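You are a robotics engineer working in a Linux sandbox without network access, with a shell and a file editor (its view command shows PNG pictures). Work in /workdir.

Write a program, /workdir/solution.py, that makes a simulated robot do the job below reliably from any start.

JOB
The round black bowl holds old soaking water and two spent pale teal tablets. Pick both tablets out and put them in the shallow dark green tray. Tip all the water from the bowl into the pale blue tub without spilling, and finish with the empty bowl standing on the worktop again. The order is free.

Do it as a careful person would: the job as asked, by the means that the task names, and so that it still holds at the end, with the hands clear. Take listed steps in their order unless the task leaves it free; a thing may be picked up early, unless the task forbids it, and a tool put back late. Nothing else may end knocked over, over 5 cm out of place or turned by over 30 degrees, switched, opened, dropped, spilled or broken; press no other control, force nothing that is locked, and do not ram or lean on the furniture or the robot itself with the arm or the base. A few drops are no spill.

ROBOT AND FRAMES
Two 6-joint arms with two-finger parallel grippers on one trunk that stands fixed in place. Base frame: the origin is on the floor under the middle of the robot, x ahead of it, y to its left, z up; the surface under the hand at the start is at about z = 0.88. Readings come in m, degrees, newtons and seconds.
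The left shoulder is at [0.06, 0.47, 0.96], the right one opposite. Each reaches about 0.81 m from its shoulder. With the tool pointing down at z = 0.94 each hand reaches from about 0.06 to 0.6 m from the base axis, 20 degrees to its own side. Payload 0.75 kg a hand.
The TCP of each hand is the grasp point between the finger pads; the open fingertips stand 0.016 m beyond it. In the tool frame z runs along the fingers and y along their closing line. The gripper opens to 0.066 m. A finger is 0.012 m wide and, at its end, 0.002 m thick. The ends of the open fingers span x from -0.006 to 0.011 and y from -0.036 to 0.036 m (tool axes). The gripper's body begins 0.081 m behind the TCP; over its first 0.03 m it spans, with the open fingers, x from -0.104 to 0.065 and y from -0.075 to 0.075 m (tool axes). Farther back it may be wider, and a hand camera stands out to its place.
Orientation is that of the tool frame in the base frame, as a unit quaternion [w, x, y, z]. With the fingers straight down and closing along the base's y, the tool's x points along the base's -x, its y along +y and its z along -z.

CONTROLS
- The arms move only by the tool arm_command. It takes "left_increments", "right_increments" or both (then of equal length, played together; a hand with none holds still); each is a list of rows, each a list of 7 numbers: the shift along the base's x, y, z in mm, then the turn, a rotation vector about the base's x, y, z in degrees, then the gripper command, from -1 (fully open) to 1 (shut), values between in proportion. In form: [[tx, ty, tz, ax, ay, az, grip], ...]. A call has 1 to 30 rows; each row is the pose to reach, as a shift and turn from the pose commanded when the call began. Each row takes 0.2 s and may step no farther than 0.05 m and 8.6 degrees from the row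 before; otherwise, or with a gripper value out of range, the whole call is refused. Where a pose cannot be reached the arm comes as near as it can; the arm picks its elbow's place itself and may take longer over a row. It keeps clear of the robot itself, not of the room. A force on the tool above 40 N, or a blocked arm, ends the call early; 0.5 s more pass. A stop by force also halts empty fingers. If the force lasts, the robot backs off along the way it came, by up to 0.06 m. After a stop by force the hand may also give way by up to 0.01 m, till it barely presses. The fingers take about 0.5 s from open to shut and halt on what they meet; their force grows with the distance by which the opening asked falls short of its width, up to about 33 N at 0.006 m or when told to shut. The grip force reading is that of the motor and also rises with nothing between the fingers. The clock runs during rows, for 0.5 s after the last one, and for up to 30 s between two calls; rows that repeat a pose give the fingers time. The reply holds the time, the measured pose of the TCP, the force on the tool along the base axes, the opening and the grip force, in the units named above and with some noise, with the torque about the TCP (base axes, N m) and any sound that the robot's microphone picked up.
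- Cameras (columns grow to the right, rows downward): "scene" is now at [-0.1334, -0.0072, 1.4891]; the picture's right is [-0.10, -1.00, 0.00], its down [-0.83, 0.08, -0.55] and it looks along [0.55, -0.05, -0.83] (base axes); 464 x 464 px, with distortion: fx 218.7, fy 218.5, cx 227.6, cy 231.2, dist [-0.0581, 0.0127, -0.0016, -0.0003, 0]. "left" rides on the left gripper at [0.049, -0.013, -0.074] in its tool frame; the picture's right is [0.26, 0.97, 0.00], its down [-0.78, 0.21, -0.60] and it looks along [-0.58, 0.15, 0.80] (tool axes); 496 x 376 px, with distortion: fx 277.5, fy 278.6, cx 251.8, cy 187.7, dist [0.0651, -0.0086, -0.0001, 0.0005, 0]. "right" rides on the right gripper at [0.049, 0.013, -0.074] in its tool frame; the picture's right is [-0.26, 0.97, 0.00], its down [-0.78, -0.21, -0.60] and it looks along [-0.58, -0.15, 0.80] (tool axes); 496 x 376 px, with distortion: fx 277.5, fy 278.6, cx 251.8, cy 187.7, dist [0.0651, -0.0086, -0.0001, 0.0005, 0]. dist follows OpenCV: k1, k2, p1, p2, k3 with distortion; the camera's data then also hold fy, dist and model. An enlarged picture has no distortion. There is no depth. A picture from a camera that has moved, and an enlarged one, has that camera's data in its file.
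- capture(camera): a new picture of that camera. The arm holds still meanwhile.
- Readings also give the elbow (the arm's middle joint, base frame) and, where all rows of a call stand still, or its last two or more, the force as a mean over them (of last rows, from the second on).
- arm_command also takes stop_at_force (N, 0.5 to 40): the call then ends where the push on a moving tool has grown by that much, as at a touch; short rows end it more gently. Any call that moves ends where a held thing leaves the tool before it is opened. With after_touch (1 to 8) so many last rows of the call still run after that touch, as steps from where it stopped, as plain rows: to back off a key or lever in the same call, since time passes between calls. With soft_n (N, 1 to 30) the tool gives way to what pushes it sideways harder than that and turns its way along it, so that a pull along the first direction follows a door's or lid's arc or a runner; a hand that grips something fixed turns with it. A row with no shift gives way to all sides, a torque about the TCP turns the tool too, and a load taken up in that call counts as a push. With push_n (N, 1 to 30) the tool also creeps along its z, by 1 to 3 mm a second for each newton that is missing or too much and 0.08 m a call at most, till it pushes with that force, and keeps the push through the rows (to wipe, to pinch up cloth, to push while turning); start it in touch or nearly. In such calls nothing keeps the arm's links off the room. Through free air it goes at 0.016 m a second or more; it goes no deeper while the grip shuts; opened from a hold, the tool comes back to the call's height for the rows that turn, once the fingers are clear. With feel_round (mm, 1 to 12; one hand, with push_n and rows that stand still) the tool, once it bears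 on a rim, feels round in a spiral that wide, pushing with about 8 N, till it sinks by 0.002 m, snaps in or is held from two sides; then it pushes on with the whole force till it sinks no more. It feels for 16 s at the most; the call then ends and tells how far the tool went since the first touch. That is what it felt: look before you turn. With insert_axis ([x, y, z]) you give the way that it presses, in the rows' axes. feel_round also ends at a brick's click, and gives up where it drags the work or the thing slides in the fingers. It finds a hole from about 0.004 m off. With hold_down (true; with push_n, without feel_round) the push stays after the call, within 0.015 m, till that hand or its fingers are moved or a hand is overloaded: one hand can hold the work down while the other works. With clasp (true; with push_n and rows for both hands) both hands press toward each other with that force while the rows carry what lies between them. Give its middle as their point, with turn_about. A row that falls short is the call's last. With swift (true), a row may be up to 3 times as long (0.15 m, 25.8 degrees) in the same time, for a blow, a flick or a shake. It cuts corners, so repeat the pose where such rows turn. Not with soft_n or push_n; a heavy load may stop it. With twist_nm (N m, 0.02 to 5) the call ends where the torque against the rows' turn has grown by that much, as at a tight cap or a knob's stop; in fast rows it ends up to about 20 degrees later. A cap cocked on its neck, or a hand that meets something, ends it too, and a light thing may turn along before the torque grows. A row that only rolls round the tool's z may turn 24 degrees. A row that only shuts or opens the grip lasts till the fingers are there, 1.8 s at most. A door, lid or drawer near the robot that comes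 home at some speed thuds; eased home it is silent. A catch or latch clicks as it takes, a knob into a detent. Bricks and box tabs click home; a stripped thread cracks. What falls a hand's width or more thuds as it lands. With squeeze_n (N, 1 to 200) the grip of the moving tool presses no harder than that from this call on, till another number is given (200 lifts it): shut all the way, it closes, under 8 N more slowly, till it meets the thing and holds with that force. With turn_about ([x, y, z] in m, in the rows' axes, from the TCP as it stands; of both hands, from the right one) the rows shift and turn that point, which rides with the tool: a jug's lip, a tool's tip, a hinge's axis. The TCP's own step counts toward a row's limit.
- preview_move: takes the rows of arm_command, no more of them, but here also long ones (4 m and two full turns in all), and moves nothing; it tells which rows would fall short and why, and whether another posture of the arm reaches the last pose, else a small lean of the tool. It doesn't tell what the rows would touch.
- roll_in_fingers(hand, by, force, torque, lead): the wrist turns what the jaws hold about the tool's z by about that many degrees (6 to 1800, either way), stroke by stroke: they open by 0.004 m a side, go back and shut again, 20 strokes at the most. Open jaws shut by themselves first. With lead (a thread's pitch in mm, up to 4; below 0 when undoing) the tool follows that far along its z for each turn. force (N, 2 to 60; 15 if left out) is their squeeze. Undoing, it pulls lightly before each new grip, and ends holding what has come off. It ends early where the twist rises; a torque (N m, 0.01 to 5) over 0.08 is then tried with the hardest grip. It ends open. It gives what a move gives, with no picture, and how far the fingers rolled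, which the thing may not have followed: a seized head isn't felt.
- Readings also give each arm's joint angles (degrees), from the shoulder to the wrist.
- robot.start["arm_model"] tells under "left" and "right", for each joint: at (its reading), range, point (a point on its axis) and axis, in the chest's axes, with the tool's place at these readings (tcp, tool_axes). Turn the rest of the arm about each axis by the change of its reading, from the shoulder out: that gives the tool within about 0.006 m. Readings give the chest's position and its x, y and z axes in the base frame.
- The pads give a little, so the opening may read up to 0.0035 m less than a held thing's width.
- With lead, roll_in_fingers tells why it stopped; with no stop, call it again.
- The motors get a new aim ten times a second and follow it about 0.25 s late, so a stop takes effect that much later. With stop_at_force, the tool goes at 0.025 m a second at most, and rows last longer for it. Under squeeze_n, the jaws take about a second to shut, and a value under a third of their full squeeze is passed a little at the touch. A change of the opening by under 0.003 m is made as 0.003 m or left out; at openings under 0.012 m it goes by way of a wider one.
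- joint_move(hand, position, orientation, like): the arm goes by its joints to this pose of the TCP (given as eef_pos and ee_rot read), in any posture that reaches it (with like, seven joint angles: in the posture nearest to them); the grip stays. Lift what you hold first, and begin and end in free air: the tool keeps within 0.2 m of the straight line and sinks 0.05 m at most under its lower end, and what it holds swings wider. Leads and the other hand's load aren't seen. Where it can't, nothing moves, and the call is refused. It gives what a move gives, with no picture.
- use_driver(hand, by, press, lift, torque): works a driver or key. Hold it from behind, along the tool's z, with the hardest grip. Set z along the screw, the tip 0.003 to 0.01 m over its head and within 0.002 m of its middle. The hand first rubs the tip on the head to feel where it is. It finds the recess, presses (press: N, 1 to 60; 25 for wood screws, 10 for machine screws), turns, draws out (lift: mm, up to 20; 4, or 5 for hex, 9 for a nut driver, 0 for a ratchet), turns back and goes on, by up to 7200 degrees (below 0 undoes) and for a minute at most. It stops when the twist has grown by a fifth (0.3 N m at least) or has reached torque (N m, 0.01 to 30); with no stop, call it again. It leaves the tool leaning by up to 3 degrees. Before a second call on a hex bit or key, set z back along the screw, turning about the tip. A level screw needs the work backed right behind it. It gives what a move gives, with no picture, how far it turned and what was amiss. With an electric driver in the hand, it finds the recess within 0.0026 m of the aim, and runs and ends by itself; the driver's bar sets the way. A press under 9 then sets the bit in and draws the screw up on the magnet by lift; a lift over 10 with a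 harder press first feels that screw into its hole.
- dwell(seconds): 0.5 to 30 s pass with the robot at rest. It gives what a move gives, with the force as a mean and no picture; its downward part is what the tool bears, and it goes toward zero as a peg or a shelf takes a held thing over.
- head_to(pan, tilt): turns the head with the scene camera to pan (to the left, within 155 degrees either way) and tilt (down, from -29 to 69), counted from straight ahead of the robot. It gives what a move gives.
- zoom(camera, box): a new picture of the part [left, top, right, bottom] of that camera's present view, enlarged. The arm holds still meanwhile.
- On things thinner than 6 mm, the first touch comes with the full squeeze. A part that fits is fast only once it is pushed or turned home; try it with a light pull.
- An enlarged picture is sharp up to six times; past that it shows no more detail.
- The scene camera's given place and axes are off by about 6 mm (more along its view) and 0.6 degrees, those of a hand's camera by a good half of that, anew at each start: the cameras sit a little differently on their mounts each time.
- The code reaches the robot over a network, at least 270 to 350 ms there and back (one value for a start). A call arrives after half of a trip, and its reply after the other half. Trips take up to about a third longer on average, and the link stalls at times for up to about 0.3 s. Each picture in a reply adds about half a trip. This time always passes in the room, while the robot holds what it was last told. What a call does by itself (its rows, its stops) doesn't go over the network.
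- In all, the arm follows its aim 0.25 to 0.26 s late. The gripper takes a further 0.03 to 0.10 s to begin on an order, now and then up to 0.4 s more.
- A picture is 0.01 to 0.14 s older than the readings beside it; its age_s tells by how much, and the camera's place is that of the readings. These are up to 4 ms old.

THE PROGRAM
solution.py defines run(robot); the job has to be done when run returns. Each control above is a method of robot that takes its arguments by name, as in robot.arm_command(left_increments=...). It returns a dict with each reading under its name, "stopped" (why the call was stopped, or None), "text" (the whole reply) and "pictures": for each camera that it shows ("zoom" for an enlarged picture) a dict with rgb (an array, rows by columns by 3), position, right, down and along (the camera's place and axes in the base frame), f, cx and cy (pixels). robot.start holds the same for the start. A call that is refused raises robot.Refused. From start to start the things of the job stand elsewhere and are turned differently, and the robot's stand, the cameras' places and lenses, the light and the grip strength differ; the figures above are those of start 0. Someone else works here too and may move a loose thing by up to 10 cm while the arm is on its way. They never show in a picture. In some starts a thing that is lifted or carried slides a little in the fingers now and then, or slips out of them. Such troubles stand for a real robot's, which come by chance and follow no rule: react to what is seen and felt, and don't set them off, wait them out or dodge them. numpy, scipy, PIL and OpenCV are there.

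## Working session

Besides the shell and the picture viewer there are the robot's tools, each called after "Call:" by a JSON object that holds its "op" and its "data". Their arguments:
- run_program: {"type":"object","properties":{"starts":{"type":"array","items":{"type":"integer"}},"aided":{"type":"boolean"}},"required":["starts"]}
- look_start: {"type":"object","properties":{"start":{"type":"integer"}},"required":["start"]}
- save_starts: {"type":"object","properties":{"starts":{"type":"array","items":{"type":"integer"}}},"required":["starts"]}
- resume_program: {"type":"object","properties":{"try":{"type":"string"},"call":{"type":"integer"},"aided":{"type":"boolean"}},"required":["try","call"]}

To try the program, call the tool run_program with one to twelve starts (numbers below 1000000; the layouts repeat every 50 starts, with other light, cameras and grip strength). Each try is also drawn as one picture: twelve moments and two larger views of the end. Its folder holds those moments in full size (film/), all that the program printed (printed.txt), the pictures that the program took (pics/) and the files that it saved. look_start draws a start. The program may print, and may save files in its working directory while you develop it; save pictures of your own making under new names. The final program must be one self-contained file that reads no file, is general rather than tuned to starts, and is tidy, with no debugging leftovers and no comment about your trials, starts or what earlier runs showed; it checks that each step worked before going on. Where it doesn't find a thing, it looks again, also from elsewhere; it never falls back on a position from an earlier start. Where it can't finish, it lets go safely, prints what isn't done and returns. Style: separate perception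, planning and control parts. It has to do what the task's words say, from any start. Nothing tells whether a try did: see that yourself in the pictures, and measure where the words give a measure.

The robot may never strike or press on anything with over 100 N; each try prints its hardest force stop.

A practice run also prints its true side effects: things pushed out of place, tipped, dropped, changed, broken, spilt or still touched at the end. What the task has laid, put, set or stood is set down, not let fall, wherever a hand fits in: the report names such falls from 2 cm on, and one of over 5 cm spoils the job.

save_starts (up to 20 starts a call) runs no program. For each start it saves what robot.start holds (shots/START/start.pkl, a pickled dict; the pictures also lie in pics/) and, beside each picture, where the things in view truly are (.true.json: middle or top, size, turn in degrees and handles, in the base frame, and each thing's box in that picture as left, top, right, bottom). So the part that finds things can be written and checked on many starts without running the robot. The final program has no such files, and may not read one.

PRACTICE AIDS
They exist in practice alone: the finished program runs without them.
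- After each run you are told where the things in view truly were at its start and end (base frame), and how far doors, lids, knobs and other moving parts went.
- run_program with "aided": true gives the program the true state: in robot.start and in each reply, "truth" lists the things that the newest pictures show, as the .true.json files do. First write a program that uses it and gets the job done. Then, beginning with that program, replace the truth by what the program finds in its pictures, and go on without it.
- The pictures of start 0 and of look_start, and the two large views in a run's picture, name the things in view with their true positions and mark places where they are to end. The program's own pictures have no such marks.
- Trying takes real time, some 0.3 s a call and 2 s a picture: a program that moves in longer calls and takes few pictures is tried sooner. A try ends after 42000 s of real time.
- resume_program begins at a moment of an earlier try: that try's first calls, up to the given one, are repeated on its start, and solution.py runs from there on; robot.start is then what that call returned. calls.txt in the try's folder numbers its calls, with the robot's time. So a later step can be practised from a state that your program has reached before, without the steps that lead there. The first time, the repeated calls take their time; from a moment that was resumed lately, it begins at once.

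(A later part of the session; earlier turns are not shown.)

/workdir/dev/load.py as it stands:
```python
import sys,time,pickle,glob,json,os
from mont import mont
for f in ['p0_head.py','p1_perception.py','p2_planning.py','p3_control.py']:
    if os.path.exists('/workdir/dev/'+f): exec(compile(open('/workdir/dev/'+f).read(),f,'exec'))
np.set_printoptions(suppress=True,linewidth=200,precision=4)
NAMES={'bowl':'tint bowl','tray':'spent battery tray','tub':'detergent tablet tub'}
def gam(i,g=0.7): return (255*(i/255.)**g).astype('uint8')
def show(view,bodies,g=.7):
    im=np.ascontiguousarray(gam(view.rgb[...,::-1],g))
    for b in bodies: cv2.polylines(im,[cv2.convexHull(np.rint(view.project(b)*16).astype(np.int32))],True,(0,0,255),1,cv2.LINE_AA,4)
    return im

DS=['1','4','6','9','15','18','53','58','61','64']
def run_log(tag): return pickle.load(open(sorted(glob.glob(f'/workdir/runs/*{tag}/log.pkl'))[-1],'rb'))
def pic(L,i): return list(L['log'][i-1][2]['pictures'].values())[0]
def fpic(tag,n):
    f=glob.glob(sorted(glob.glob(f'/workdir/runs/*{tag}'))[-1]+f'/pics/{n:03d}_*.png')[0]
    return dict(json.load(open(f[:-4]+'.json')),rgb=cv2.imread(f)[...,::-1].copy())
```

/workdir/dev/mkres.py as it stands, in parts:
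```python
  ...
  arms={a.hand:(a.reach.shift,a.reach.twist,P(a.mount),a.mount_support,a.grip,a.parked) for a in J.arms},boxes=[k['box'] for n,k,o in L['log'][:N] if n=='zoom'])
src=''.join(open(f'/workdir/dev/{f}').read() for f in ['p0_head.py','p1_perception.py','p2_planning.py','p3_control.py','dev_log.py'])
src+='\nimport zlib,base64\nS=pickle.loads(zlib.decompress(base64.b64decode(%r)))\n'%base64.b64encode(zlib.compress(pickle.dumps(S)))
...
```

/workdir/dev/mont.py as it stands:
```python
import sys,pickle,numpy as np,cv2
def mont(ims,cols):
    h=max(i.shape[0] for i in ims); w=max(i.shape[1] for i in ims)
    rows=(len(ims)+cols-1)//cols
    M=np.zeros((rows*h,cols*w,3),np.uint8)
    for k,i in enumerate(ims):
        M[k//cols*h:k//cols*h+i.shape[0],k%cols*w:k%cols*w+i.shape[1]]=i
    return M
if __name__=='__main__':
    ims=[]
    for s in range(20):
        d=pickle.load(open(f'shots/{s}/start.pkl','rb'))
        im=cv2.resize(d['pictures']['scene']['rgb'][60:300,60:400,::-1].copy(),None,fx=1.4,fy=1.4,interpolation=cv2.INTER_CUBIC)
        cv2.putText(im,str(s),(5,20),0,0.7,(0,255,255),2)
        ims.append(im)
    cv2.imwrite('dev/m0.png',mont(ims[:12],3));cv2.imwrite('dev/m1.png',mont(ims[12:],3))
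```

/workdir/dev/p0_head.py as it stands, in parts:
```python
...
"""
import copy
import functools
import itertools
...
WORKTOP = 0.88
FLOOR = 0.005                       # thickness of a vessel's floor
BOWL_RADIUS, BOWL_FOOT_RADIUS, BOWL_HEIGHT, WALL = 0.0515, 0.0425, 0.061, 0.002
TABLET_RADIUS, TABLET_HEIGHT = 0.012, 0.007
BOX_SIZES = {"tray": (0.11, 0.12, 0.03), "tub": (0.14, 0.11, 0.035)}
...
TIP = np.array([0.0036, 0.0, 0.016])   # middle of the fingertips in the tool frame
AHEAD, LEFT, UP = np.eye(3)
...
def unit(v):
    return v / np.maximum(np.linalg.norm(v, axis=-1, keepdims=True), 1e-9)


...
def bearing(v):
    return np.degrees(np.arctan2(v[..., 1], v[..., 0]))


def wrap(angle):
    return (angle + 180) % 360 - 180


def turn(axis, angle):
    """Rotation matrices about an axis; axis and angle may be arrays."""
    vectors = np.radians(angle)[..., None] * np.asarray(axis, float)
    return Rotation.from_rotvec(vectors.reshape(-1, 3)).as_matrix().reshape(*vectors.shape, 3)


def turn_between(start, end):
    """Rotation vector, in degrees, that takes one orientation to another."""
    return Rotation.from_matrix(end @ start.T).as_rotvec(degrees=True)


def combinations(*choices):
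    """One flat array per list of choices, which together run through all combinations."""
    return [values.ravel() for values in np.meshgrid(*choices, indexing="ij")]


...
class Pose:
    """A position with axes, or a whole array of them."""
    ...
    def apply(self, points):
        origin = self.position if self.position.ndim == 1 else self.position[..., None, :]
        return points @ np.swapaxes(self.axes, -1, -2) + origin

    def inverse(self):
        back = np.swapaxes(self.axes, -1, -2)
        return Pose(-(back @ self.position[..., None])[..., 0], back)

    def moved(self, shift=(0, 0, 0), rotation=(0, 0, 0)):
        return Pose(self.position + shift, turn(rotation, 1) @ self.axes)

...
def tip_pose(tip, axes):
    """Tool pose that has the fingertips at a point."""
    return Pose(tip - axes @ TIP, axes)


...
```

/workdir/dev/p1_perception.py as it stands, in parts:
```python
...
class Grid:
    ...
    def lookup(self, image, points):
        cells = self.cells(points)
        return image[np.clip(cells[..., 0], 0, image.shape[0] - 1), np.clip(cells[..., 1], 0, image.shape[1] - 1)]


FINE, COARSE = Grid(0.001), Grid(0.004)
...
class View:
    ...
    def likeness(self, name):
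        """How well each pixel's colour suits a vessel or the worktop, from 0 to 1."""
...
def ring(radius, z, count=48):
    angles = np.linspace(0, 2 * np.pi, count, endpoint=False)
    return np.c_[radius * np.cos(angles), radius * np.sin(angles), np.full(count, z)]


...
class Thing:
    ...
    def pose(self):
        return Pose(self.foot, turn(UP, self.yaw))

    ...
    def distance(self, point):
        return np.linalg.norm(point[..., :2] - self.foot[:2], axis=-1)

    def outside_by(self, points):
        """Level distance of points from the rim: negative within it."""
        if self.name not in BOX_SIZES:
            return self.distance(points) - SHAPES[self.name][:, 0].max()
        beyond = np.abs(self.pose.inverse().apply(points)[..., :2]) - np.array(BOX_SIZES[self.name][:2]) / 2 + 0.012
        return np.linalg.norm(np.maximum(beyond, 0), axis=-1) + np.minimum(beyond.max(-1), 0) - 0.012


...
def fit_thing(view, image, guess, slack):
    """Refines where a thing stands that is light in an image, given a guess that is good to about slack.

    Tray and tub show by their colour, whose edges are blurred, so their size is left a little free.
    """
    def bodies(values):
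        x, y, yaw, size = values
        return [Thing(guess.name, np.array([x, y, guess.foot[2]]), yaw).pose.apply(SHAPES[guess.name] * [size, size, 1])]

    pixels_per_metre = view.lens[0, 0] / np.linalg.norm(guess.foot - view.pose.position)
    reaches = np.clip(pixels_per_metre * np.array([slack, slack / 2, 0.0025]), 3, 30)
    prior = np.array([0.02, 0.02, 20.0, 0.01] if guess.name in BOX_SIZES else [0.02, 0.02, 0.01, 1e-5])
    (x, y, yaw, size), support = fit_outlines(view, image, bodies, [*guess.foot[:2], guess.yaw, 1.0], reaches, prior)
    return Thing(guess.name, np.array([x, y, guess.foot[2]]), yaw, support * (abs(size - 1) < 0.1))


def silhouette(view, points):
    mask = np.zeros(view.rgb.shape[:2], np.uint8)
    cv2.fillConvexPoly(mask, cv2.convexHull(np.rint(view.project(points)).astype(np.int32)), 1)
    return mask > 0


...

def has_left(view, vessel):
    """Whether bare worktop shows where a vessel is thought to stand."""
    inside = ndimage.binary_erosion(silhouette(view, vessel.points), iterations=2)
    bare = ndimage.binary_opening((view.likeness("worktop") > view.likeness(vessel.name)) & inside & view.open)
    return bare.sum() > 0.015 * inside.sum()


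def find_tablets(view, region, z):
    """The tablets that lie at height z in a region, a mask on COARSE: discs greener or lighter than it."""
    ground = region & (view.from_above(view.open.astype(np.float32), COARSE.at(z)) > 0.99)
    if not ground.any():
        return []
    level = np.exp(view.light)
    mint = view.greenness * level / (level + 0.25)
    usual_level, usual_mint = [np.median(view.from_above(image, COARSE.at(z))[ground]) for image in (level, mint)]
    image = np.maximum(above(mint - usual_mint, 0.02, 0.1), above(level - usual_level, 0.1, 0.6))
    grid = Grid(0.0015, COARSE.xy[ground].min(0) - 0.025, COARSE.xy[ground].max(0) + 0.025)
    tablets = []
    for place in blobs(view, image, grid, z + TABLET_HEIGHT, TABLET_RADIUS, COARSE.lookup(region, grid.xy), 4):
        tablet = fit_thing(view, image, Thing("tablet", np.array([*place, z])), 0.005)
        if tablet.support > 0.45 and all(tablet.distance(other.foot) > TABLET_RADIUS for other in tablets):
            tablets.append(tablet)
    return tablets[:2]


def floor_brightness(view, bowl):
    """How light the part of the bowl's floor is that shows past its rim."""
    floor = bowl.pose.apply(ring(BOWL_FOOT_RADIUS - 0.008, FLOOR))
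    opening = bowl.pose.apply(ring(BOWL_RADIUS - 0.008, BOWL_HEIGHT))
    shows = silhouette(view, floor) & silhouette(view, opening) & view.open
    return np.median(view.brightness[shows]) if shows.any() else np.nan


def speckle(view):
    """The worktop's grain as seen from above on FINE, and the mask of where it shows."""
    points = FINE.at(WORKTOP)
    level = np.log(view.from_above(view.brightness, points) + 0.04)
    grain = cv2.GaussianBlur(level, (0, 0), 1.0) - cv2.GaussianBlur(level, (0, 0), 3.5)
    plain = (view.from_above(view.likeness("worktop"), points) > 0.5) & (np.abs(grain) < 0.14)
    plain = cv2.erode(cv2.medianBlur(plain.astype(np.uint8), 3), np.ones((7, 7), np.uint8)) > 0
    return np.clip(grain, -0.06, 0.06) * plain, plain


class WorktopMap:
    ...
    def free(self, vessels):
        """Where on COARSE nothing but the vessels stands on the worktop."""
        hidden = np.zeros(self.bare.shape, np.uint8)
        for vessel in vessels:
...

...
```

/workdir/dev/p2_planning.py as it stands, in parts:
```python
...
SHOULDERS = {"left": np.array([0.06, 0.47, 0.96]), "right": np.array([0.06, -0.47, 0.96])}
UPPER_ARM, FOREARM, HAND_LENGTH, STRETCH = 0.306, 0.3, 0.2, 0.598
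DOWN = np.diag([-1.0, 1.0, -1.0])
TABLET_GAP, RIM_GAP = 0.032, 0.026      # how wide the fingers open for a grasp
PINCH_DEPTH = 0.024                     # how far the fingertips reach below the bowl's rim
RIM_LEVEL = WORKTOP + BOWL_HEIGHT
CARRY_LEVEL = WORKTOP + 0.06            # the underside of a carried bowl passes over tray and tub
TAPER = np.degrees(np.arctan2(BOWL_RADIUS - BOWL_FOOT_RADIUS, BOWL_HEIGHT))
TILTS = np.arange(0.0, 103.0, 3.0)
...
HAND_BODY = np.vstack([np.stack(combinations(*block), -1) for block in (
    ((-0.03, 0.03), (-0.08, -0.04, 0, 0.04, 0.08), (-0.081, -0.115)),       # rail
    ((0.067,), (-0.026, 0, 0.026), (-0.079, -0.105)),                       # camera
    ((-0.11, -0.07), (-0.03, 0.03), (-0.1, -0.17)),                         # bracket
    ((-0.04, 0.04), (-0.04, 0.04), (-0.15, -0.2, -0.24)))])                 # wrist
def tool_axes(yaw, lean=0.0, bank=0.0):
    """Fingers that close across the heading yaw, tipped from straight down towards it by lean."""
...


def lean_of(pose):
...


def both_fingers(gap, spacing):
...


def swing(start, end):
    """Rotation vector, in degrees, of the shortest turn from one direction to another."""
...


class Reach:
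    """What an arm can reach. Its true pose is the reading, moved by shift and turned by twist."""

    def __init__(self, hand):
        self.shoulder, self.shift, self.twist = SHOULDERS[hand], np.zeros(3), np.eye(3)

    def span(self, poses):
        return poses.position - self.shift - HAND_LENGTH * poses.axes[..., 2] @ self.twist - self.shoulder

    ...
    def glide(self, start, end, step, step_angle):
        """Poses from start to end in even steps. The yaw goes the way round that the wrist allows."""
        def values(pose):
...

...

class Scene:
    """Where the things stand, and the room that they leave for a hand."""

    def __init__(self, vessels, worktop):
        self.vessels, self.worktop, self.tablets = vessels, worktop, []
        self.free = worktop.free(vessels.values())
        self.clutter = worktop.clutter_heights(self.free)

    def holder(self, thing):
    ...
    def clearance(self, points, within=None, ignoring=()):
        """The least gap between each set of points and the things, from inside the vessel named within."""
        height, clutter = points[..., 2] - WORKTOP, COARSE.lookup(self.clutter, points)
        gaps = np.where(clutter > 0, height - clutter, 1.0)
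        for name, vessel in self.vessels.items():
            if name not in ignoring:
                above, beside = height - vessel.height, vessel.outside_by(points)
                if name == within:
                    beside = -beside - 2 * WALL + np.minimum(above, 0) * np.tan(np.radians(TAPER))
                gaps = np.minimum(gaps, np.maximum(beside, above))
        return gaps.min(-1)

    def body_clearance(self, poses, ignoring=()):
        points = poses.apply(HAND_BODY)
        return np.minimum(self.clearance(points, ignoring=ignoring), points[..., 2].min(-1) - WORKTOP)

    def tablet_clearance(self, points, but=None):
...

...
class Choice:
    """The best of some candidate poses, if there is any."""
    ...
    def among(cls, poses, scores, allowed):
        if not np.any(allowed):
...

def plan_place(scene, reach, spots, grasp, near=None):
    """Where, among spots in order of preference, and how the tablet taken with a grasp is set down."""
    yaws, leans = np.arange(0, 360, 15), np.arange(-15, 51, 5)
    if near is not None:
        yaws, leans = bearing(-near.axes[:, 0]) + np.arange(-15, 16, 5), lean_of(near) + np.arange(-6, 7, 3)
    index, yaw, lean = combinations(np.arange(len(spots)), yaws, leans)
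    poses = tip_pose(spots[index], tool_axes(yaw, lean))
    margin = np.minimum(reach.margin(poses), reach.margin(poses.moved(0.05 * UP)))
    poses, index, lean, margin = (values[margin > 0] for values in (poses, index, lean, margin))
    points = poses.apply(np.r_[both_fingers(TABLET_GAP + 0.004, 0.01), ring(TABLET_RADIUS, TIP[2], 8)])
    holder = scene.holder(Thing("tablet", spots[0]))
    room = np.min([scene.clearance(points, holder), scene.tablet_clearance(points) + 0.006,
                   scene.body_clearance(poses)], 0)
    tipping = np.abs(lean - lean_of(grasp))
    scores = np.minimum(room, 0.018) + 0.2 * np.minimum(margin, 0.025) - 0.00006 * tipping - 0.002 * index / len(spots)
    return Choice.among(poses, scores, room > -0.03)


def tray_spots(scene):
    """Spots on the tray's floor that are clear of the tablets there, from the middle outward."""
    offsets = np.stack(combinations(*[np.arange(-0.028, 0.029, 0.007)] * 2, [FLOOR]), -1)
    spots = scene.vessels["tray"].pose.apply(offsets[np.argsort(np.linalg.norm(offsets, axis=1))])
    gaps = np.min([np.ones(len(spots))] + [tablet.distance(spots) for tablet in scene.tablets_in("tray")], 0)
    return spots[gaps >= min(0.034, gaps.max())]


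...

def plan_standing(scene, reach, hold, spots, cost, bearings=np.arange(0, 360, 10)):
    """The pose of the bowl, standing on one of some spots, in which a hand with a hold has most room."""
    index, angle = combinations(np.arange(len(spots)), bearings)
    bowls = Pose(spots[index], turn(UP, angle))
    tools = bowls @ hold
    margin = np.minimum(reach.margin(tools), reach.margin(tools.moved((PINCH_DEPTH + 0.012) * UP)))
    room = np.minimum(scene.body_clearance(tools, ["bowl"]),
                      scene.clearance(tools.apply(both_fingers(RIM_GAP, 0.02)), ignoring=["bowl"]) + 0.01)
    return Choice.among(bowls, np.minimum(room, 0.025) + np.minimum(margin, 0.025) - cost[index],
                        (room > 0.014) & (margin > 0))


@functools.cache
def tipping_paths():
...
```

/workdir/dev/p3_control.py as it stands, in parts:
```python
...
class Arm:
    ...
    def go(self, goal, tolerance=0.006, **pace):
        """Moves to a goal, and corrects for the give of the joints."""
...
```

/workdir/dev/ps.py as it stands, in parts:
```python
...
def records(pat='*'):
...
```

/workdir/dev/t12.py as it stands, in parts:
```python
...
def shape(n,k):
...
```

```bash
cd /workdir/dev
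cat > t46.py <<'E'
from ps import *
cur=None; ims=[]
for r in records('*'):
    v=r['view']
    if 'bowl' not in r['T'] or r['carrying']=='bowl': continue
    H=Thing('bowl',*r['known']['bowl'])
    if H.distance(r['T']['bowl'].foot)>.006: H=r['T']['bowl']
    if r['kind']=='hand' and np.linalg.norm(H.foot-v.pose.position)>.3: continue
    if r['kind'] not in('hand','scene0.15'): continue
    floor = H.pose.apply(ring(BOWL_FOOT_RADIUS - 0.008, FLOOR)); opening = H.pose.apply(ring(BOWL_RADIUS - 0.008, BOWL_HEIGHT))
    m=silhouette(v, floor) & silhouette(v, opening) & v.open
    if m.sum()<1500: continue
    if cur!=r['tag']: cur=r['tag']; print('\n'+cur,end=' ')
    print('%s%s%.2f'%(r['kind'][0],'DRY' if r['poured'] else '',np.percentile(v.brightness[m],30)),end=' ')
    if r['tag'].startswith('014') and r['kind']=='hand' and (r['poured'] or r['n']<16): ims.append(cv2.resize(show(v,[]),None,fx=.7,fy=.7))
cv2.imwrite('v.png',mont(ims[:10],5))
E
python t46.py
```

```text
012_start0 h0.47 h0.50 h0.52 h0.47 h0.49 s0.44 h0.44 h0.42 h0.46 sDRY0.22 
012_start1 s0.44 h0.45 h0.38 h0.47 h0.48 h0.38 h0.39 h0.42 sDRY0.22 sDRY0.23 
012_start2 s0.46 h0.45 h0.47 h0.45 s0.44 s0.46 h0.46 h0.44 h0.49 h0.46 h0.51 s0.44 s0.46 h0.47 h0.50 h0.49 h0.49 h0.48 h0.50 h0.48 h0.47 h0.48 
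012_start3 s0.45 h0.47 h0.44 h0.44 s0.43 s0.46 h0.48 h0.44 h0.41 sDRY0.21 sDRY0.24 
012_start4 h0.46 h0.47 h0.47 h0.48 h0.48 h0.47 h0.47 s0.47 h0.45 h0.47 h0.48 h0.48 h0.48 h0.46 h0.46 h0.45 h0.49 h0.44 s0.44 
012_start6 h0.45 h0.45 h0.44 h0.44 h0.45 s0.43 h0.47 sDRY0.23 
014_start1 s0.44 h0.46 h0.44 h0.49 h0.45 h0.46 h0.42 h0.44 hDRY0.14 sDRY0.22 sDRY0.23 
014_start16 s0.45 h0.46 h0.44 h0.44 s0.43 s0.45 h0.46 h0.46 h0.47 h0.75 hDRY0.21 sDRY0.22 sDRY0.24 
014_start2 s0.46 h0.47 h0.47 h0.48 h0.51 h0.46 h0.49 s0.45 s0.46 s0.45 s0.46 
014_start3 s0.46 h0.47 h0.45 h0.45 h0.45 h0.47 h0.39 h0.39 h0.40 
014_start4 h0.46 h0.47 h0.48 h0.46 h0.47 s0.47 h0.40 h0.42 h0.44 hDRY0.20 sDRY0.23 
014_start7 h0.49 h0.48 h0.47 h0.49 h0.52 s0.44 h0.46 hDRY0.21 sDRY0.22 
```

View /workdir/dev/v.png

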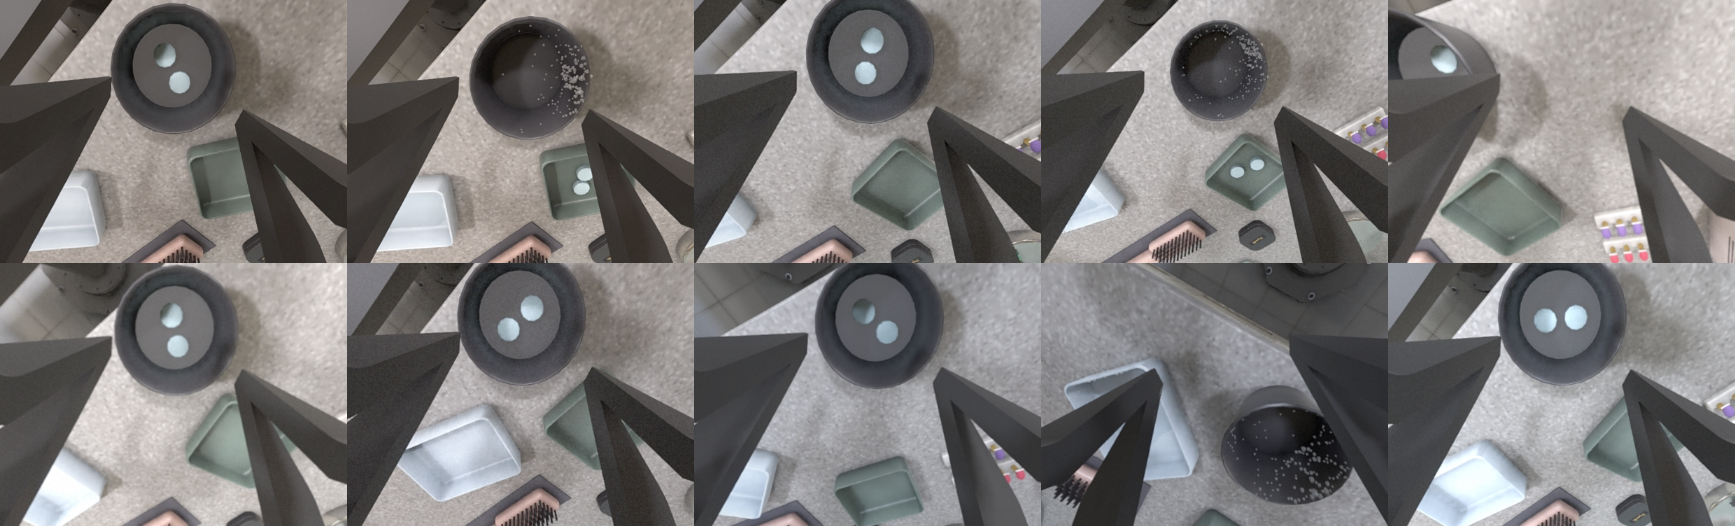

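```bash
cd /workdir/dev; python - <<'E'
from load import *
L=run_log('014_start7')
for o in (L['start'],L['log'][-1][2]):
    for t in o['truth']:
        if t['name'] in NAMES.values() or 'water' in t['name']: print({k:v for k,v in t.items() if k not in('box','handles')})
    print([t['name'] for t in o['truth']][:40])
E
cat t28.py; python t28.py 014_start1 014_start4 014_start7 014_start16
```

```text
{'name': 'spent battery tray', 'centre': [0.493, 0.079, 0.895], 'size': [0.11, 0.12, 0.03], 'yaw': 14.0, 'tilt': 0, 'foot_top_z': [0.88, 0.91]}
{'name': 'tint bowl', 'centre': [0.303, 0.11, 0.91], 'size': [0.104, 0.099, 0.06], 'yaw': 52.0, 'tilt': 0, 'foot_top_z': [0.88, 0.94]}
{'name': 'detergent tablet tub', 'centre': [0.384, -0.156, 0.897], 'size': [0.14, 0.11, 0.035], 'yaw': -103.0, 'tilt': 0, 'foot_top_z': [0.88, 0.915]}
['cleaning tablet', 'spent battery tray', 'cleaning tablet', 'tint bowl', 'detergent tablet tub', 'brush cup', 'powder brush', 'comb', 'powder brush', 'press-on nail holder', 'nail lamp start button', 'press-on nail holder', 'wig stand', 'heat mat', 'heated hair brush']
{'name': 'spent battery tray', 'centre': [0.493, 0.079, 0.895], 'size': [0.11, 0.12, 0.03], 'yaw': 14.0, 'tilt': 0, 'foot_top_z': [0.88, 0.91]}
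{'name': 'tint bowl', 'centre': [0.305, 0.116, 0.91], 'size': [0.104, 0.099, 0.06], 'yaw': 53.0, 'tilt': 0, 'foot_top_z': [0.88, 0.94]}
{'name': 'detergent tablet tub', 'centre': [0.364, -0.152, 0.897], 'size': [0.14, 0.11, 0.035], 'yaw': -101.0, 'tilt': 0, 'foot_top_z': [0.88, 0.915]}
['cleaning tablet', 'spent battery tray', 'cleaning tablet', 'tint bowl', 'detergent tablet tub', 'brush cup', 'nail lamp start button', 'nail polish cap', 'powder brush', 'nail polish cap', 'nail polish bottle', 'comb', 'nail lamp', 'nail polish cap', 'powder brush', 'nail polish bottle']
from load import *
ims=[]
for tag in sys.argv[1:]:
    L=run_log(tag); z=[i+1 for i,(n,k,o) in enumerate(L['log']) if n=='zoom']
    box=L['log'][z[-2]-1][1]['box']; same=[i for i in z if abs(L['log'][i-1][1]['box'][2]-L['log'][i-1][1]['box'][0]-box[2]+box[0])<3 and L['log'][i-3][0]=='capture']
    a,b=View(pic(L,same[-1])).balance(MIDDLE),View(pic(L,z[-2])).balance(MIDDLE)
    T={t['name']:t for t in L['start']['truth']}; c=np.array(T[NAMES['tub']]['centre'])
    G=Grid(.0008,c[:2]-.18,c[:2]+.18).at(WORKTOP)
    A,B=[v.from_above(v.brightness,G)[::-1,::-1] for v in (a,b)]
    d=B/(A+.05); d=d/cv2.medianBlur(d,5) if 0 else d-cv2.GaussianBlur(d,(0,0),8)
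    ims+=[np.dstack([np.clip(B*150,0,255)]*3).astype('uint8'),np.dstack([np.clip(128+d*700,0,255)]*3).astype('uint8')]
cv2.imwrite('v.png',mont(ims[::2]+ims[1::2],len(ims)//2))
```

View /workdir/dev/v.png

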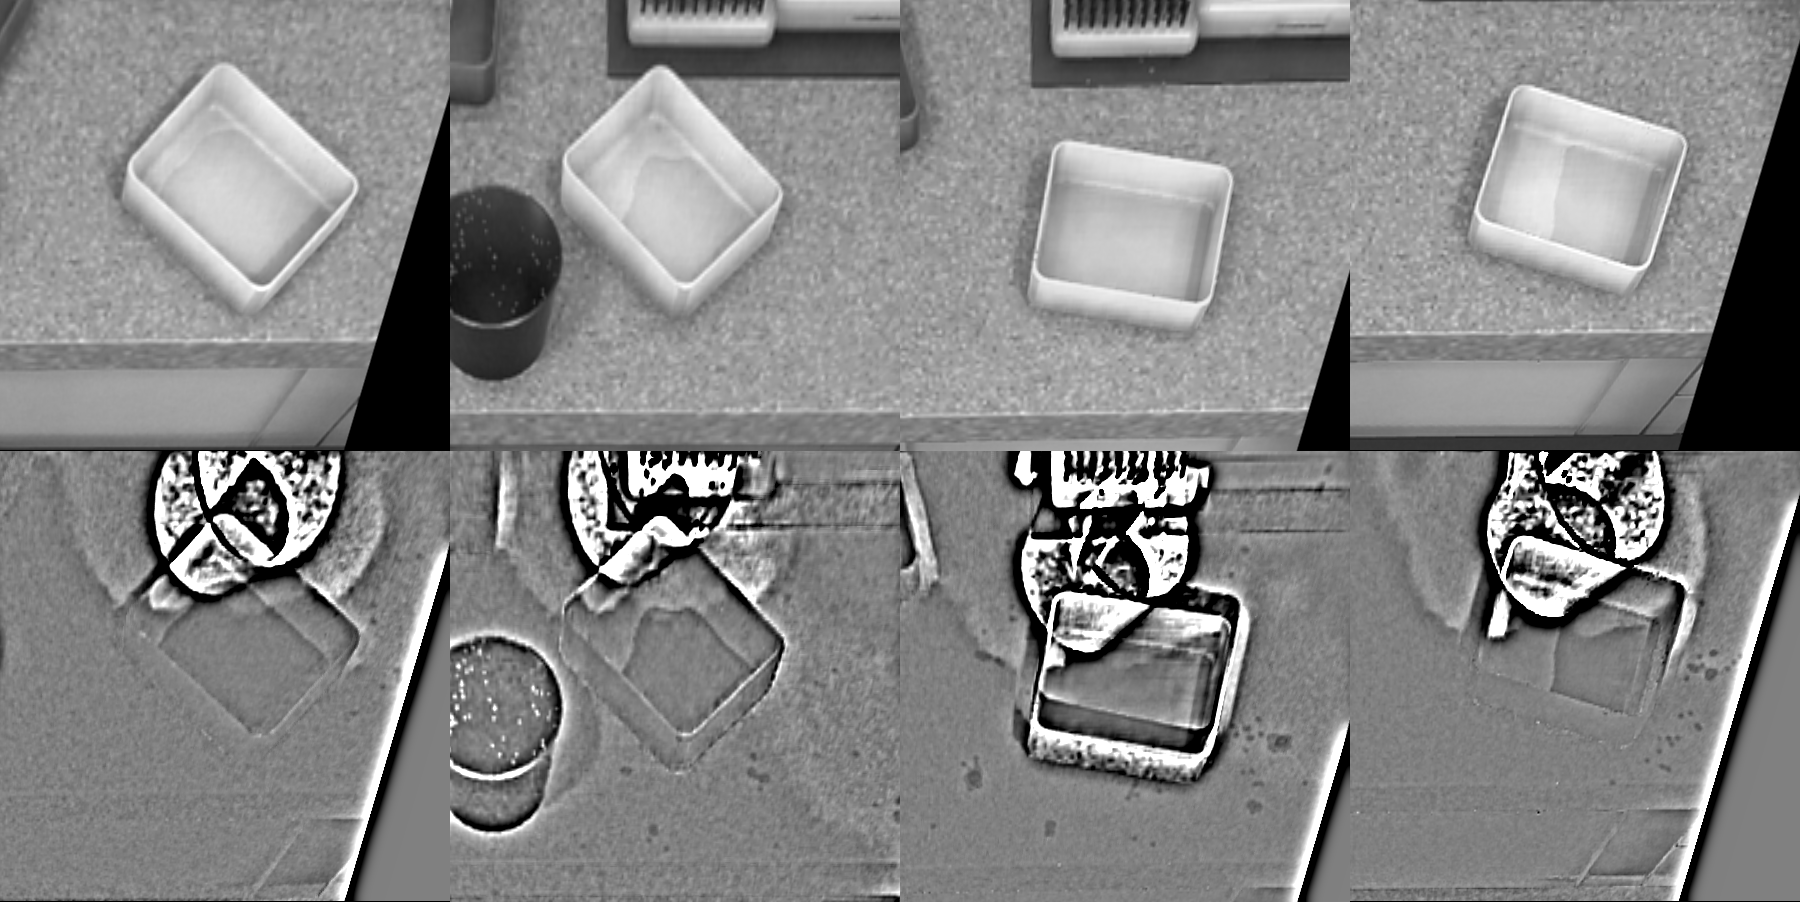

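```bash
cd /workdir/dev
mkdir -p bak14; cp p?_*.py dev_log.py bak14/; cat t31.py t20.py; python - <<'E'
from load import *
L=run_log('014_start7'); print(L['start']['chest position'],L['start']['chest axes'])
print([ (s,run_log('014_start%s'%s)['start']['arm_model']['right']['point'][1],run_log('014_start%s'%s)['start']['chest position']) for s in (1,2,3,4,16)])
E
```

```text
from load import *
P=tipping_paths()
for i in range(7):
    lip=P[i].apply(LIP[None])[:,0]; print(i*15,(lip[0,:2]*1000).round(),((lip[16::2,2]-FLOOR)*1000).round().astype(int))
class W:
    eye=np.array([-.13,0,1.49]); covered=WorktopMap.covered
    def free(s,v): return np.ones(COARSE.xy.shape[:2],bool)
    def clutter_heights(s,f): return np.zeros(f.shape)
for x,y in [(.29,-.08),(.29,-.21),(.39,-.14),(.49,-.08),(.49,-.21),(.39,0),(.55,-.12),(.39,-.3)]:
    o=[]
    for yaw in range(0,180,15):
        S=Scene({'tub':Thing('tub',np.array([x,y,WORKTOP]),yaw)},W())
        r=[]
        for h in HANDS:
            c=max([plan_pour(S,Reach(h),pinch(*p)) for p in PINCHES],key=lambda c:c.score)
            r.append('--' if c.pose is None else '%d'%((c.pose.apply(LIP[None]*0+ring(BOWL_RADIUS,BOWL_HEIGHT))[...,2].min(-1)[FLOWING].mean()-.885)*1000))
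        o.append('/'.join(r))
    print(x,y,*o,flush=True)
from load import *
for f in DS:
    L=pickle.load(open(f'../runs/005_start{f}/log.pkl','rb')); T={t['name']:t for t in L['truth']}
    o=[]
    for key in ['all','wide']:
        v=View(L[key]).balance(MIDDLE); V={n:find_vessel(v,n) for n in VESSELS}
        o.append(' '.join('None' if t is None else '%2.0f/%3.0f/%.2f'%(1000*t.distance(np.array(T[NAMES[n]]['centre'])),(t.yaw-T[NAMES[n]]['yaw']+90)%180-90 if n!='bowl' else 0,t.support) for n,t in V.items()))
    M=WorktopMap([View(p).balance(MIDDLE) for p in L['tiles']]); S=Scene(V,M); b=V['bowl']
    S.tablets=[Thing('tablet',b.foot+UP*FLOOR+k*.016*heading(T['tint bowl']['yaw'])) for k in (1,-1)]
    t0=time.time()
    for t in S.tablets:
        for h in HANDS:
            g=plan_pick(S,Reach(h),t)
            if g.pose is None: continue
            p=plan_place(S,Reach(h),tray_spots(S),g.pose)
            o.append('%s %.1f l%.0f pl %s'%(h[0],g.score*1000,lean_of(g.pose),'---' if p.pose is None else '%.1f l%.0f'%(p.score*1000,lean_of(p.pose))))
    t1=time.time(); S.tablets=[]
    class A: 
        def __init__(s,h): s.reach=Reach(h); s.hand=h
    J=Job.__new__(Job); J.scene=S; J.arms=[A(h) for h in HANDS]; plan=J.plan_hold(lambda r,h:plan_pour(S,r,h))
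    if plan:
        a,h,b=plan; P=plan_pour(S,a.reach,h).pose; lips=P.apply(ring(BOWL_RADIUS,BOWL_HEIGHT))[...,2].min(-1)
        r=P[READY]; o.append('hid rel%.0f %.2f'%((bearing(P.axes[-1][:,2])-V['tub'].yaw+90)%180-90,S.hidden_share('tub',np.vstack([r.apply(0.6*SHAPES['bowl'][::8]),(r@h).apply(HAND_BODY),a.reach.forearm(r@h)]))))
        o.append('%s lean %.0f to %.0f lip %s'%(a.hand,lean_of(h),bearing(P.axes[-1][:,2]),((lips[[0,10,12,14,16,18,20,22,24,26,28,30,32,34]]-.885)*1000).round().astype(int)))
    print(f,*o,'%.1f %.1f'%(t1-t0,time.time()-t1),sep=' | ')
[-0.0, -0.0, 0.9601] [[1.0, 0.0, 0.0], [0.0, 1.0, 0.0], [0.0, 0.0, 1.0]]
[(1, [0.06, -0.47, 0.0], [0.0001, 0.0, 0.9601]), (2, [0.06, -0.47, 0.0], [-0.0, 0.0001, 0.9601]), (3, [0.06, -0.47, 0.0], [-0.0002, -0.0002, 0.9601]), (4, [0.06, -0.47, 0.0], [0.0001, 0.0001, 0.96]), (16, [0.06, -0.47, 0.0], [-0.0001, 0.0002, 0.9601])]
```

```bash
cd /workdir/dev; python - <<'E'
import re
def sub(f,old,new):
    s=open(f).read(); assert s.count(old)==1,(f,s.count(old),old[:60]); open(f,'w').write(s.replace(old,new))
def between(f,a,b,new):
    s=open(f).read(); i=s.index(a); j=s.index(b,i); open(f,'w').write(s[:i]+new+s[j:])
P0,P1,P2,P3='p0_head.py','p1_perception.py','p2_planning.py','p3_control.py'
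sub(P0,'import copy\n','import contextlib\nimport copy\n')
# ---- perception
sub(P1,'''    Tray and tub show by their colour, whose edges are blurred, so their size is left a little free.
''','''    The size is left a little free for vessels: colour edges are blurred, and the range is not exact.
''')
sub(P1,'SHAPES[guess.name] * [size, size, 1])]','SHAPES[guess.name] * size)]')
sub(P1,'''    prior = np.array([0.02, 0.02, 20.0, 0.01] if guess.name in BOX_SIZES else [0.02, 0.02, 0.01, 1e-5])
''','''    prior = np.array([0.02, 0.02, *{"tablet": (0.01, 1e-5), "bowl": (0.01, 0.003)}.get(guess.name, (20.0, 0.01))])
''')
between(P1,'def has_left(','def find_tablets(','''def has_left(view, vessel):
    """Whether bare worktop shows where a vessel is thought to stand."""
    middle = vessel.points.mean(0)
    inside = silhouette(view, middle + 0.9 * (vessel.points - middle))
    bare = ndimage.binary_opening((view.likeness("worktop") > view.likeness(vessel.name)) & inside & view.open)
    return bare.sum() > 0.015 * inside.sum()


''')
between(P1,'def floor_brightness(','def speckle(','''def holds_water(view, bowl):
    """Whether the bowl's floor, where it shows past the rim, has the light grey of water and not its own black."""
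    floor = bowl.pose.apply(ring(BOWL_FOOT_RADIUS - 0.008, FLOOR))
    opening = bowl.pose.apply(ring(BOWL_RADIUS - 0.008, BOWL_HEIGHT))
    shows = silhouette(view, floor) & silhouette(view, opening)
    return shows.any() and np.percentile(view.brightness[shows], 30) > 0.33


''')
# ---- planning
sub(P2,'0.306, 0.3, 0.2, 0.598','0.306, 0.3, 0.2, 0.594')
sub(P2,'''CARRY_LEVEL = WORKTOP + 0.06            # the underside of a carried bowl passes over tray and tub
''','''CARRY_LEVEL = WORKTOP + 0.075           # the underside of a carried bowl passes over tray and tub
SKIM_LEVEL = WORKTOP + 0.04             # a tablet is carried low, so that it has not far to fall
''')
between(P2,'class Reach:','class Scene:','''def glide(start, end, step, step_angle):
    """Poses from start to end in even steps."""
    shift, rotation = end.position - start.position, turn_between(start.axes, end.axes)
    count = np.ceil(max(np.linalg.norm(shift) / step, np.linalg.norm(rotation) / step_angle, 1))
    return [start.moved(share * shift, share * rotation) for share in np.arange(1, count + 1) / count]


def cheapest_path(cost, start):
    """Cells of a table of costs, whose columns wrap round, from a column of the first row to the last row's first."""
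    moves = np.array([(1, 0), (1, 1), (1, -1), (0, 1), (0, -1)])
    to_go = np.full((len(cost) + 1, cost.shape[1]), np.inf)
    to_go[-2, 0] = 0
    for _ in range(sum(cost.shape)):
        options = np.array([np.roll(to_go, -move, (0, 1))[:-1] + np.hypot(*move) * cost for move in moves])
        to_go[:-1] = np.minimum(to_go[:-1], options.min(0))
    cells = [(0, start)]
    while to_go[cells[-1]] > 0:
        cells.append(tuple((cells[-1] + moves[options[:, cells[-1][0], cells[-1][1]].argmin()]) % to_go.shape))
    return tuple(np.transpose(cells))


class Reach:
    """What an arm can reach, reckoned from its build."""

    def __init__(self, hand):
        self.shoulder = SHOULDERS[hand]

    def span(self, poses):
        """The wrist's place, counted from the shoulder."""
        return poses.position - HAND_LENGTH * poses.axes[..., 2] - self.shoulder

    def elbow(self, span):
        """The elbow's place, counted from the shoulder."""
        length = np.linalg.norm(span, axis=-1, keepdims=True)
        along = (length ** 2 + UPPER_ARM ** 2 - FOREARM ** 2) / (2 * length)
        upward = np.cross(unit(span), unit(np.cross(UP, span)))
        return unit(span) * along + upward * np.sqrt(np.maximum(UPPER_ARM ** 2 - along ** 2, 0))

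    def forearm(self, poses):
        """Points along the middle of the forearm."""
        span = self.span(poses)
        return self.shoulder + np.linspace(self.elbow(span), span, 8, axis=-2)

    def joint_axes(self, poses):
        """The axes about which shoulder and elbow bend, the forearm swivels and the wrist bends."""
        span = self.span(poses)
        forearm = unit(span - self.elbow(span))
        return unit(np.cross(UP, span)), forearm, unit(np.cross(forearm, poses.axes[..., 2]))

    def margin(self, poses):
        """How far, roughly in metres, the arm stays from its limits and from a straight wrist."""
        def angle(sine, cosine):
            return np.degrees(np.arctan2(sine.sum(-1), cosine.sum(-1)))

        x, y, z = np.moveaxis(poses.axes, -1, 0)
        span, (side, forearm, hinge) = self.span(poses), self.joint_axes(poses)
        length, bend = np.linalg.norm(span, axis=-1), angle(np.cross(forearm, z) * hinge, forearm * z)
        swivel, roll = angle(z * side, z * np.cross(side, forearm)), angle(-x * hinge, y * hinge)
        degrees = np.min([bend - 20, 120 - bend, 150 - np.abs(swivel), 166 - np.abs(roll)], 0)
        return np.min([STRETCH - length, length - 0.2, self.elbow(span)[..., 2] - 0.06, 0.002 * degrees], 0)

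    def pulled_in(self, poses, stretch=STRETCH + 0.002):
        """Poses, drawn level towards the shoulder where they would stretch the arm too far."""
        span = self.span(poses)
        level = span * [1, 1, 0]
        excess = np.linalg.norm(level, axis=-1) - np.sqrt(stretch ** 2 - span[..., 2] ** 2)
        return poses.moved(-unit(level) * np.maximum(excess, 0)[..., None])

    def route(self, start, end, step, pivot=TIP, lift=None):
        """Poses by which a pivot in the tool frame goes straight from start to end, raised by lift(poses).

        The hand turns about the vertical when, and whichever way round, its joints allow.
        """
        def values(pose):
            yaw = bearing(turn(swing(pose.axes[:, 2], -UP), 1) @ -pose.axes[:, 0])
            return yaw, np.r_[pose.apply(pivot), turn_between(DOWN, turn(UP, -yaw) @ pose.axes)]

        (first_yaw, first), (last_yaw, last) = values(start), values(end)
        count = max(np.linalg.norm((last - first)[:3]) / step, np.linalg.norm((last - first)[3:]) / 3)
        blend = np.linspace(first, last, int(count) + 2)[:, None]
        axes = turn(UP, last_yaw + np.arange(0, 360, 4)) @ turn(blend[..., 3:], 1) @ DOWN
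        poses = Pose(blend[..., :3] - axes @ pivot, axes)
        height = lift(poses) if lift else np.zeros(axes.shape[:2])
        poses = self.pulled_in(poses.moved(height[..., None] * UP))
        cost = 1 + 30 * height + np.exp(np.minimum(-self.margin(poses) / 0.0025, 12))
        return poses[cheapest_path(cost, round((first_yaw - last_yaw) / 4) % 90)]


class Calibration:
    """The error of an arm's readings: offsets of its six joints and of the map, fitted to its camera's looks."""

    LIKELY_OFFSETS = np.array([2, 2, 2, 5, 3, 4, 0.01, 0.01, 0.003])
    NOISE = np.array([0.002, 0.002, 0.002, 0.4, 0.4, 0.4])

    def __init__(self, hand):
        self.reach, self.looks = Reach(hand), []
        self.offsets, self.unexplained = np.zeros(9), np.zeros(6)

    def effects(self, reading):
        """How each offset shifts and turns the tool."""
        span, (side, forearm, hinge) = self.reach.span(reading), self.reach.joint_axes(reading)
        axes = np.array([UP, side, side, forearm, hinge, reading.axes[:, 2]])
        joints = self.reach.shoulder + np.array([0 * span, 0 * span, self.reach.elbow(span), span, span, span])
        return np.c_[np.c_[np.radians(np.cross(axes, reading.position - joints)), axes].T, np.eye(6, 3)]

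    def learn(self, reading, camera, mount):
        self.looks.append((reading, camera))
        pairs = [(read, seen @ mount.inverse()) for read, seen in self.looks]
        errors = [np.r_[true.position - read.position, turn_between(read.axes, true.axes)] for read, true in pairs]
        design = np.vstack([self.effects(read) / self.NOISE[:, None] for read, _ in pairs])
        self.offsets = np.linalg.solve(design.T @ design + np.diag(self.LIKELY_OFFSETS ** -2),
                                       design.T @ (errors / self.NOISE).ravel())
        self.unexplained = errors[-1] - self.effects(reading) @ self.offsets

    def error(self, reading):
        return (self.effects(reading) @ self.offsets + self.unexplained).reshape(2, 3)

    def true(self, reading):
        return reading.moved(*self.error(reading))

    def as_read(self, pose):
        reading = pose
        for _ in range(3):
            reading = pose.moved(*-self.error(reading))
        return reading


''')
sub(P2,'''    def body_clearance(self''','''    def lift_over(self, points, gap=0.012):
        """How far each set of points has to rise to pass over the things."""
        clutter = COARSE.lookup(self.clutter, points)
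        heights = [vessel.height + gap - 2 * np.maximum(vessel.outside_by(points) - gap, 0) for vessel in self.vessels.values()]
        return np.maximum((WORKTOP + np.max([clutter, *heights], 0) - points[..., 2]).max(-1), 0)

    def body_clearance(self''')
sub(P2,'''                above, beside = height - vessel.height, vessel.outside_by(points)
                if name == within:
                    beside = -beside - 2 * WALL + np.minimum(above, 0) * np.tan(np.radians(TAPER))
                gaps = np.minimum(gaps, np.maximum(beside, above))''','''                over, beside = height - vessel.height, vessel.outside_by(points)
                if name == within:
                    beside = -beside - 2 * WALL + np.minimum(over, 0) * np.tan(np.radians(TAPER))
                gaps = np.minimum(gaps, np.maximum(beside, over))''')
between(P2,'def plan_place(','def tray_spots(','''def holding_points(spacing):
    """Points of a held tablet and of the fingers on it."""
    return np.r_[both_fingers(TABLET_GAP + 0.004, spacing), ring(TABLET_RADIUS, TIP[2], 8)]


def plan_place(scene, reach, spots, grasp):
    """Where, among spots in order of preference, and how the tablet taken with a grasp is let go."""
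    index, yaw, lean = combinations(np.arange(len(spots)), np.arange(0, 360, 15), np.arange(-15, 51, 5))
    tipping, turning = np.abs(lean - lean_of(grasp)), np.abs(wrap(yaw - bearing(-grasp.axes[:, 0])))
    poses = tip_pose(spots[index] + np.outer(0.003 + 0.008 * np.sin(np.radians(tipping)), UP), tool_axes(yaw, lean))
    margin = np.minimum(reach.margin(poses), reach.margin(poses.moved(0.05 * UP)))
    cost = 0.00006 * tipping + 0.00002 * turning + 0.002 * index / len(spots)
    poses, cost, margin = (values[margin > 0] for values in (poses, cost, margin))
    points = poses.apply(holding_points(0.01))
    holder = scene.holder(Thing("tablet", spots[0]))
    room = np.min([scene.clearance(points, holder), scene.tablet_clearance(points) + 0.006,
                   scene.body_clearance(poses)], 0)
    return Choice.among(poses, np.minimum(room, 0.018) + 0.2 * np.minimum(margin, 0.025) - cost, room > -0.03)


def tablet_route(scene, reach, start, end):
    """Poses by which a held tablet skims over the things to above a pose."""
    points = np.r_[holding_points(0.015), HAND_BODY]
    start, end = [pose.moved((SKIM_LEVEL - pose.apply(TIP)[2]) * UP) for pose in (start, end)]
    return reach.route(start, end, 0.008, lift=lambda poses: scene.lift_over(poses.apply(points)))


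''')
between(P2,'def plan_standing(','@functools.cache','''def plan_standing(scene, reach, hold, spots, cost=0.0, towards=0.0, turns=np.arange(-180, 180, 10)):
    """The pose of the bowl, standing on one of some spots, in which a hand with a hold has most room.

    Its bearing differs from towards by one of some turns, and rather by a small one.
    """
    index, angle = combinations(np.arange(len(spots)), turns)
    bowls = Pose(spots[index], turn(UP, towards + angle))
    tools = bowls @ hold
    margin = np.minimum(reach.margin(tools), reach.margin(tools.moved((PINCH_DEPTH + 0.012) * UP)))
    room = np.minimum(scene.body_clearance(tools, ["bowl"]),
                      scene.clearance(tools.apply(both_fingers(RIM_GAP, 0.02)), ignoring=["bowl"]) + 0.01)
    cost = np.broadcast_to(cost, len(spots))[index] + 0.00005 * np.abs(angle)
    return Choice.among(bowls, np.minimum(room, 0.025) + np.minimum(margin, 0.025) - cost, (room > 0.014) & (margin > 0))


def bowl_route(reach, hold, start, end):
    """Tool poses by which the bowl goes upright, at carrying height, from above one pose to above another."""
    start, end = [bowl.moved((CARRY_LEVEL - bowl.position[2]) * UP) @ hold for bowl in (start, end)]
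    return reach.route(start, end, 0.012, pivot=hold.inverse().position)


''')
E
sed -n '/^def plan_pour/,$p' p2_planning.py | head -5
```

```text
def plan_pour(scene, reach, hold):
    """The bowl's poses as it tips over the tub, with its lip low and the tub in the scene camera's sight."""
    paths = scene.vessels["tub"].pose @ tipping_paths()
    index, lip = combinations(np.arange(len(paths.position)), np.arange(75, 286, 15))
    bowls = Pose(paths.position[index], paths.axes[index] @ turn(UP, -lip[:, None]))
```

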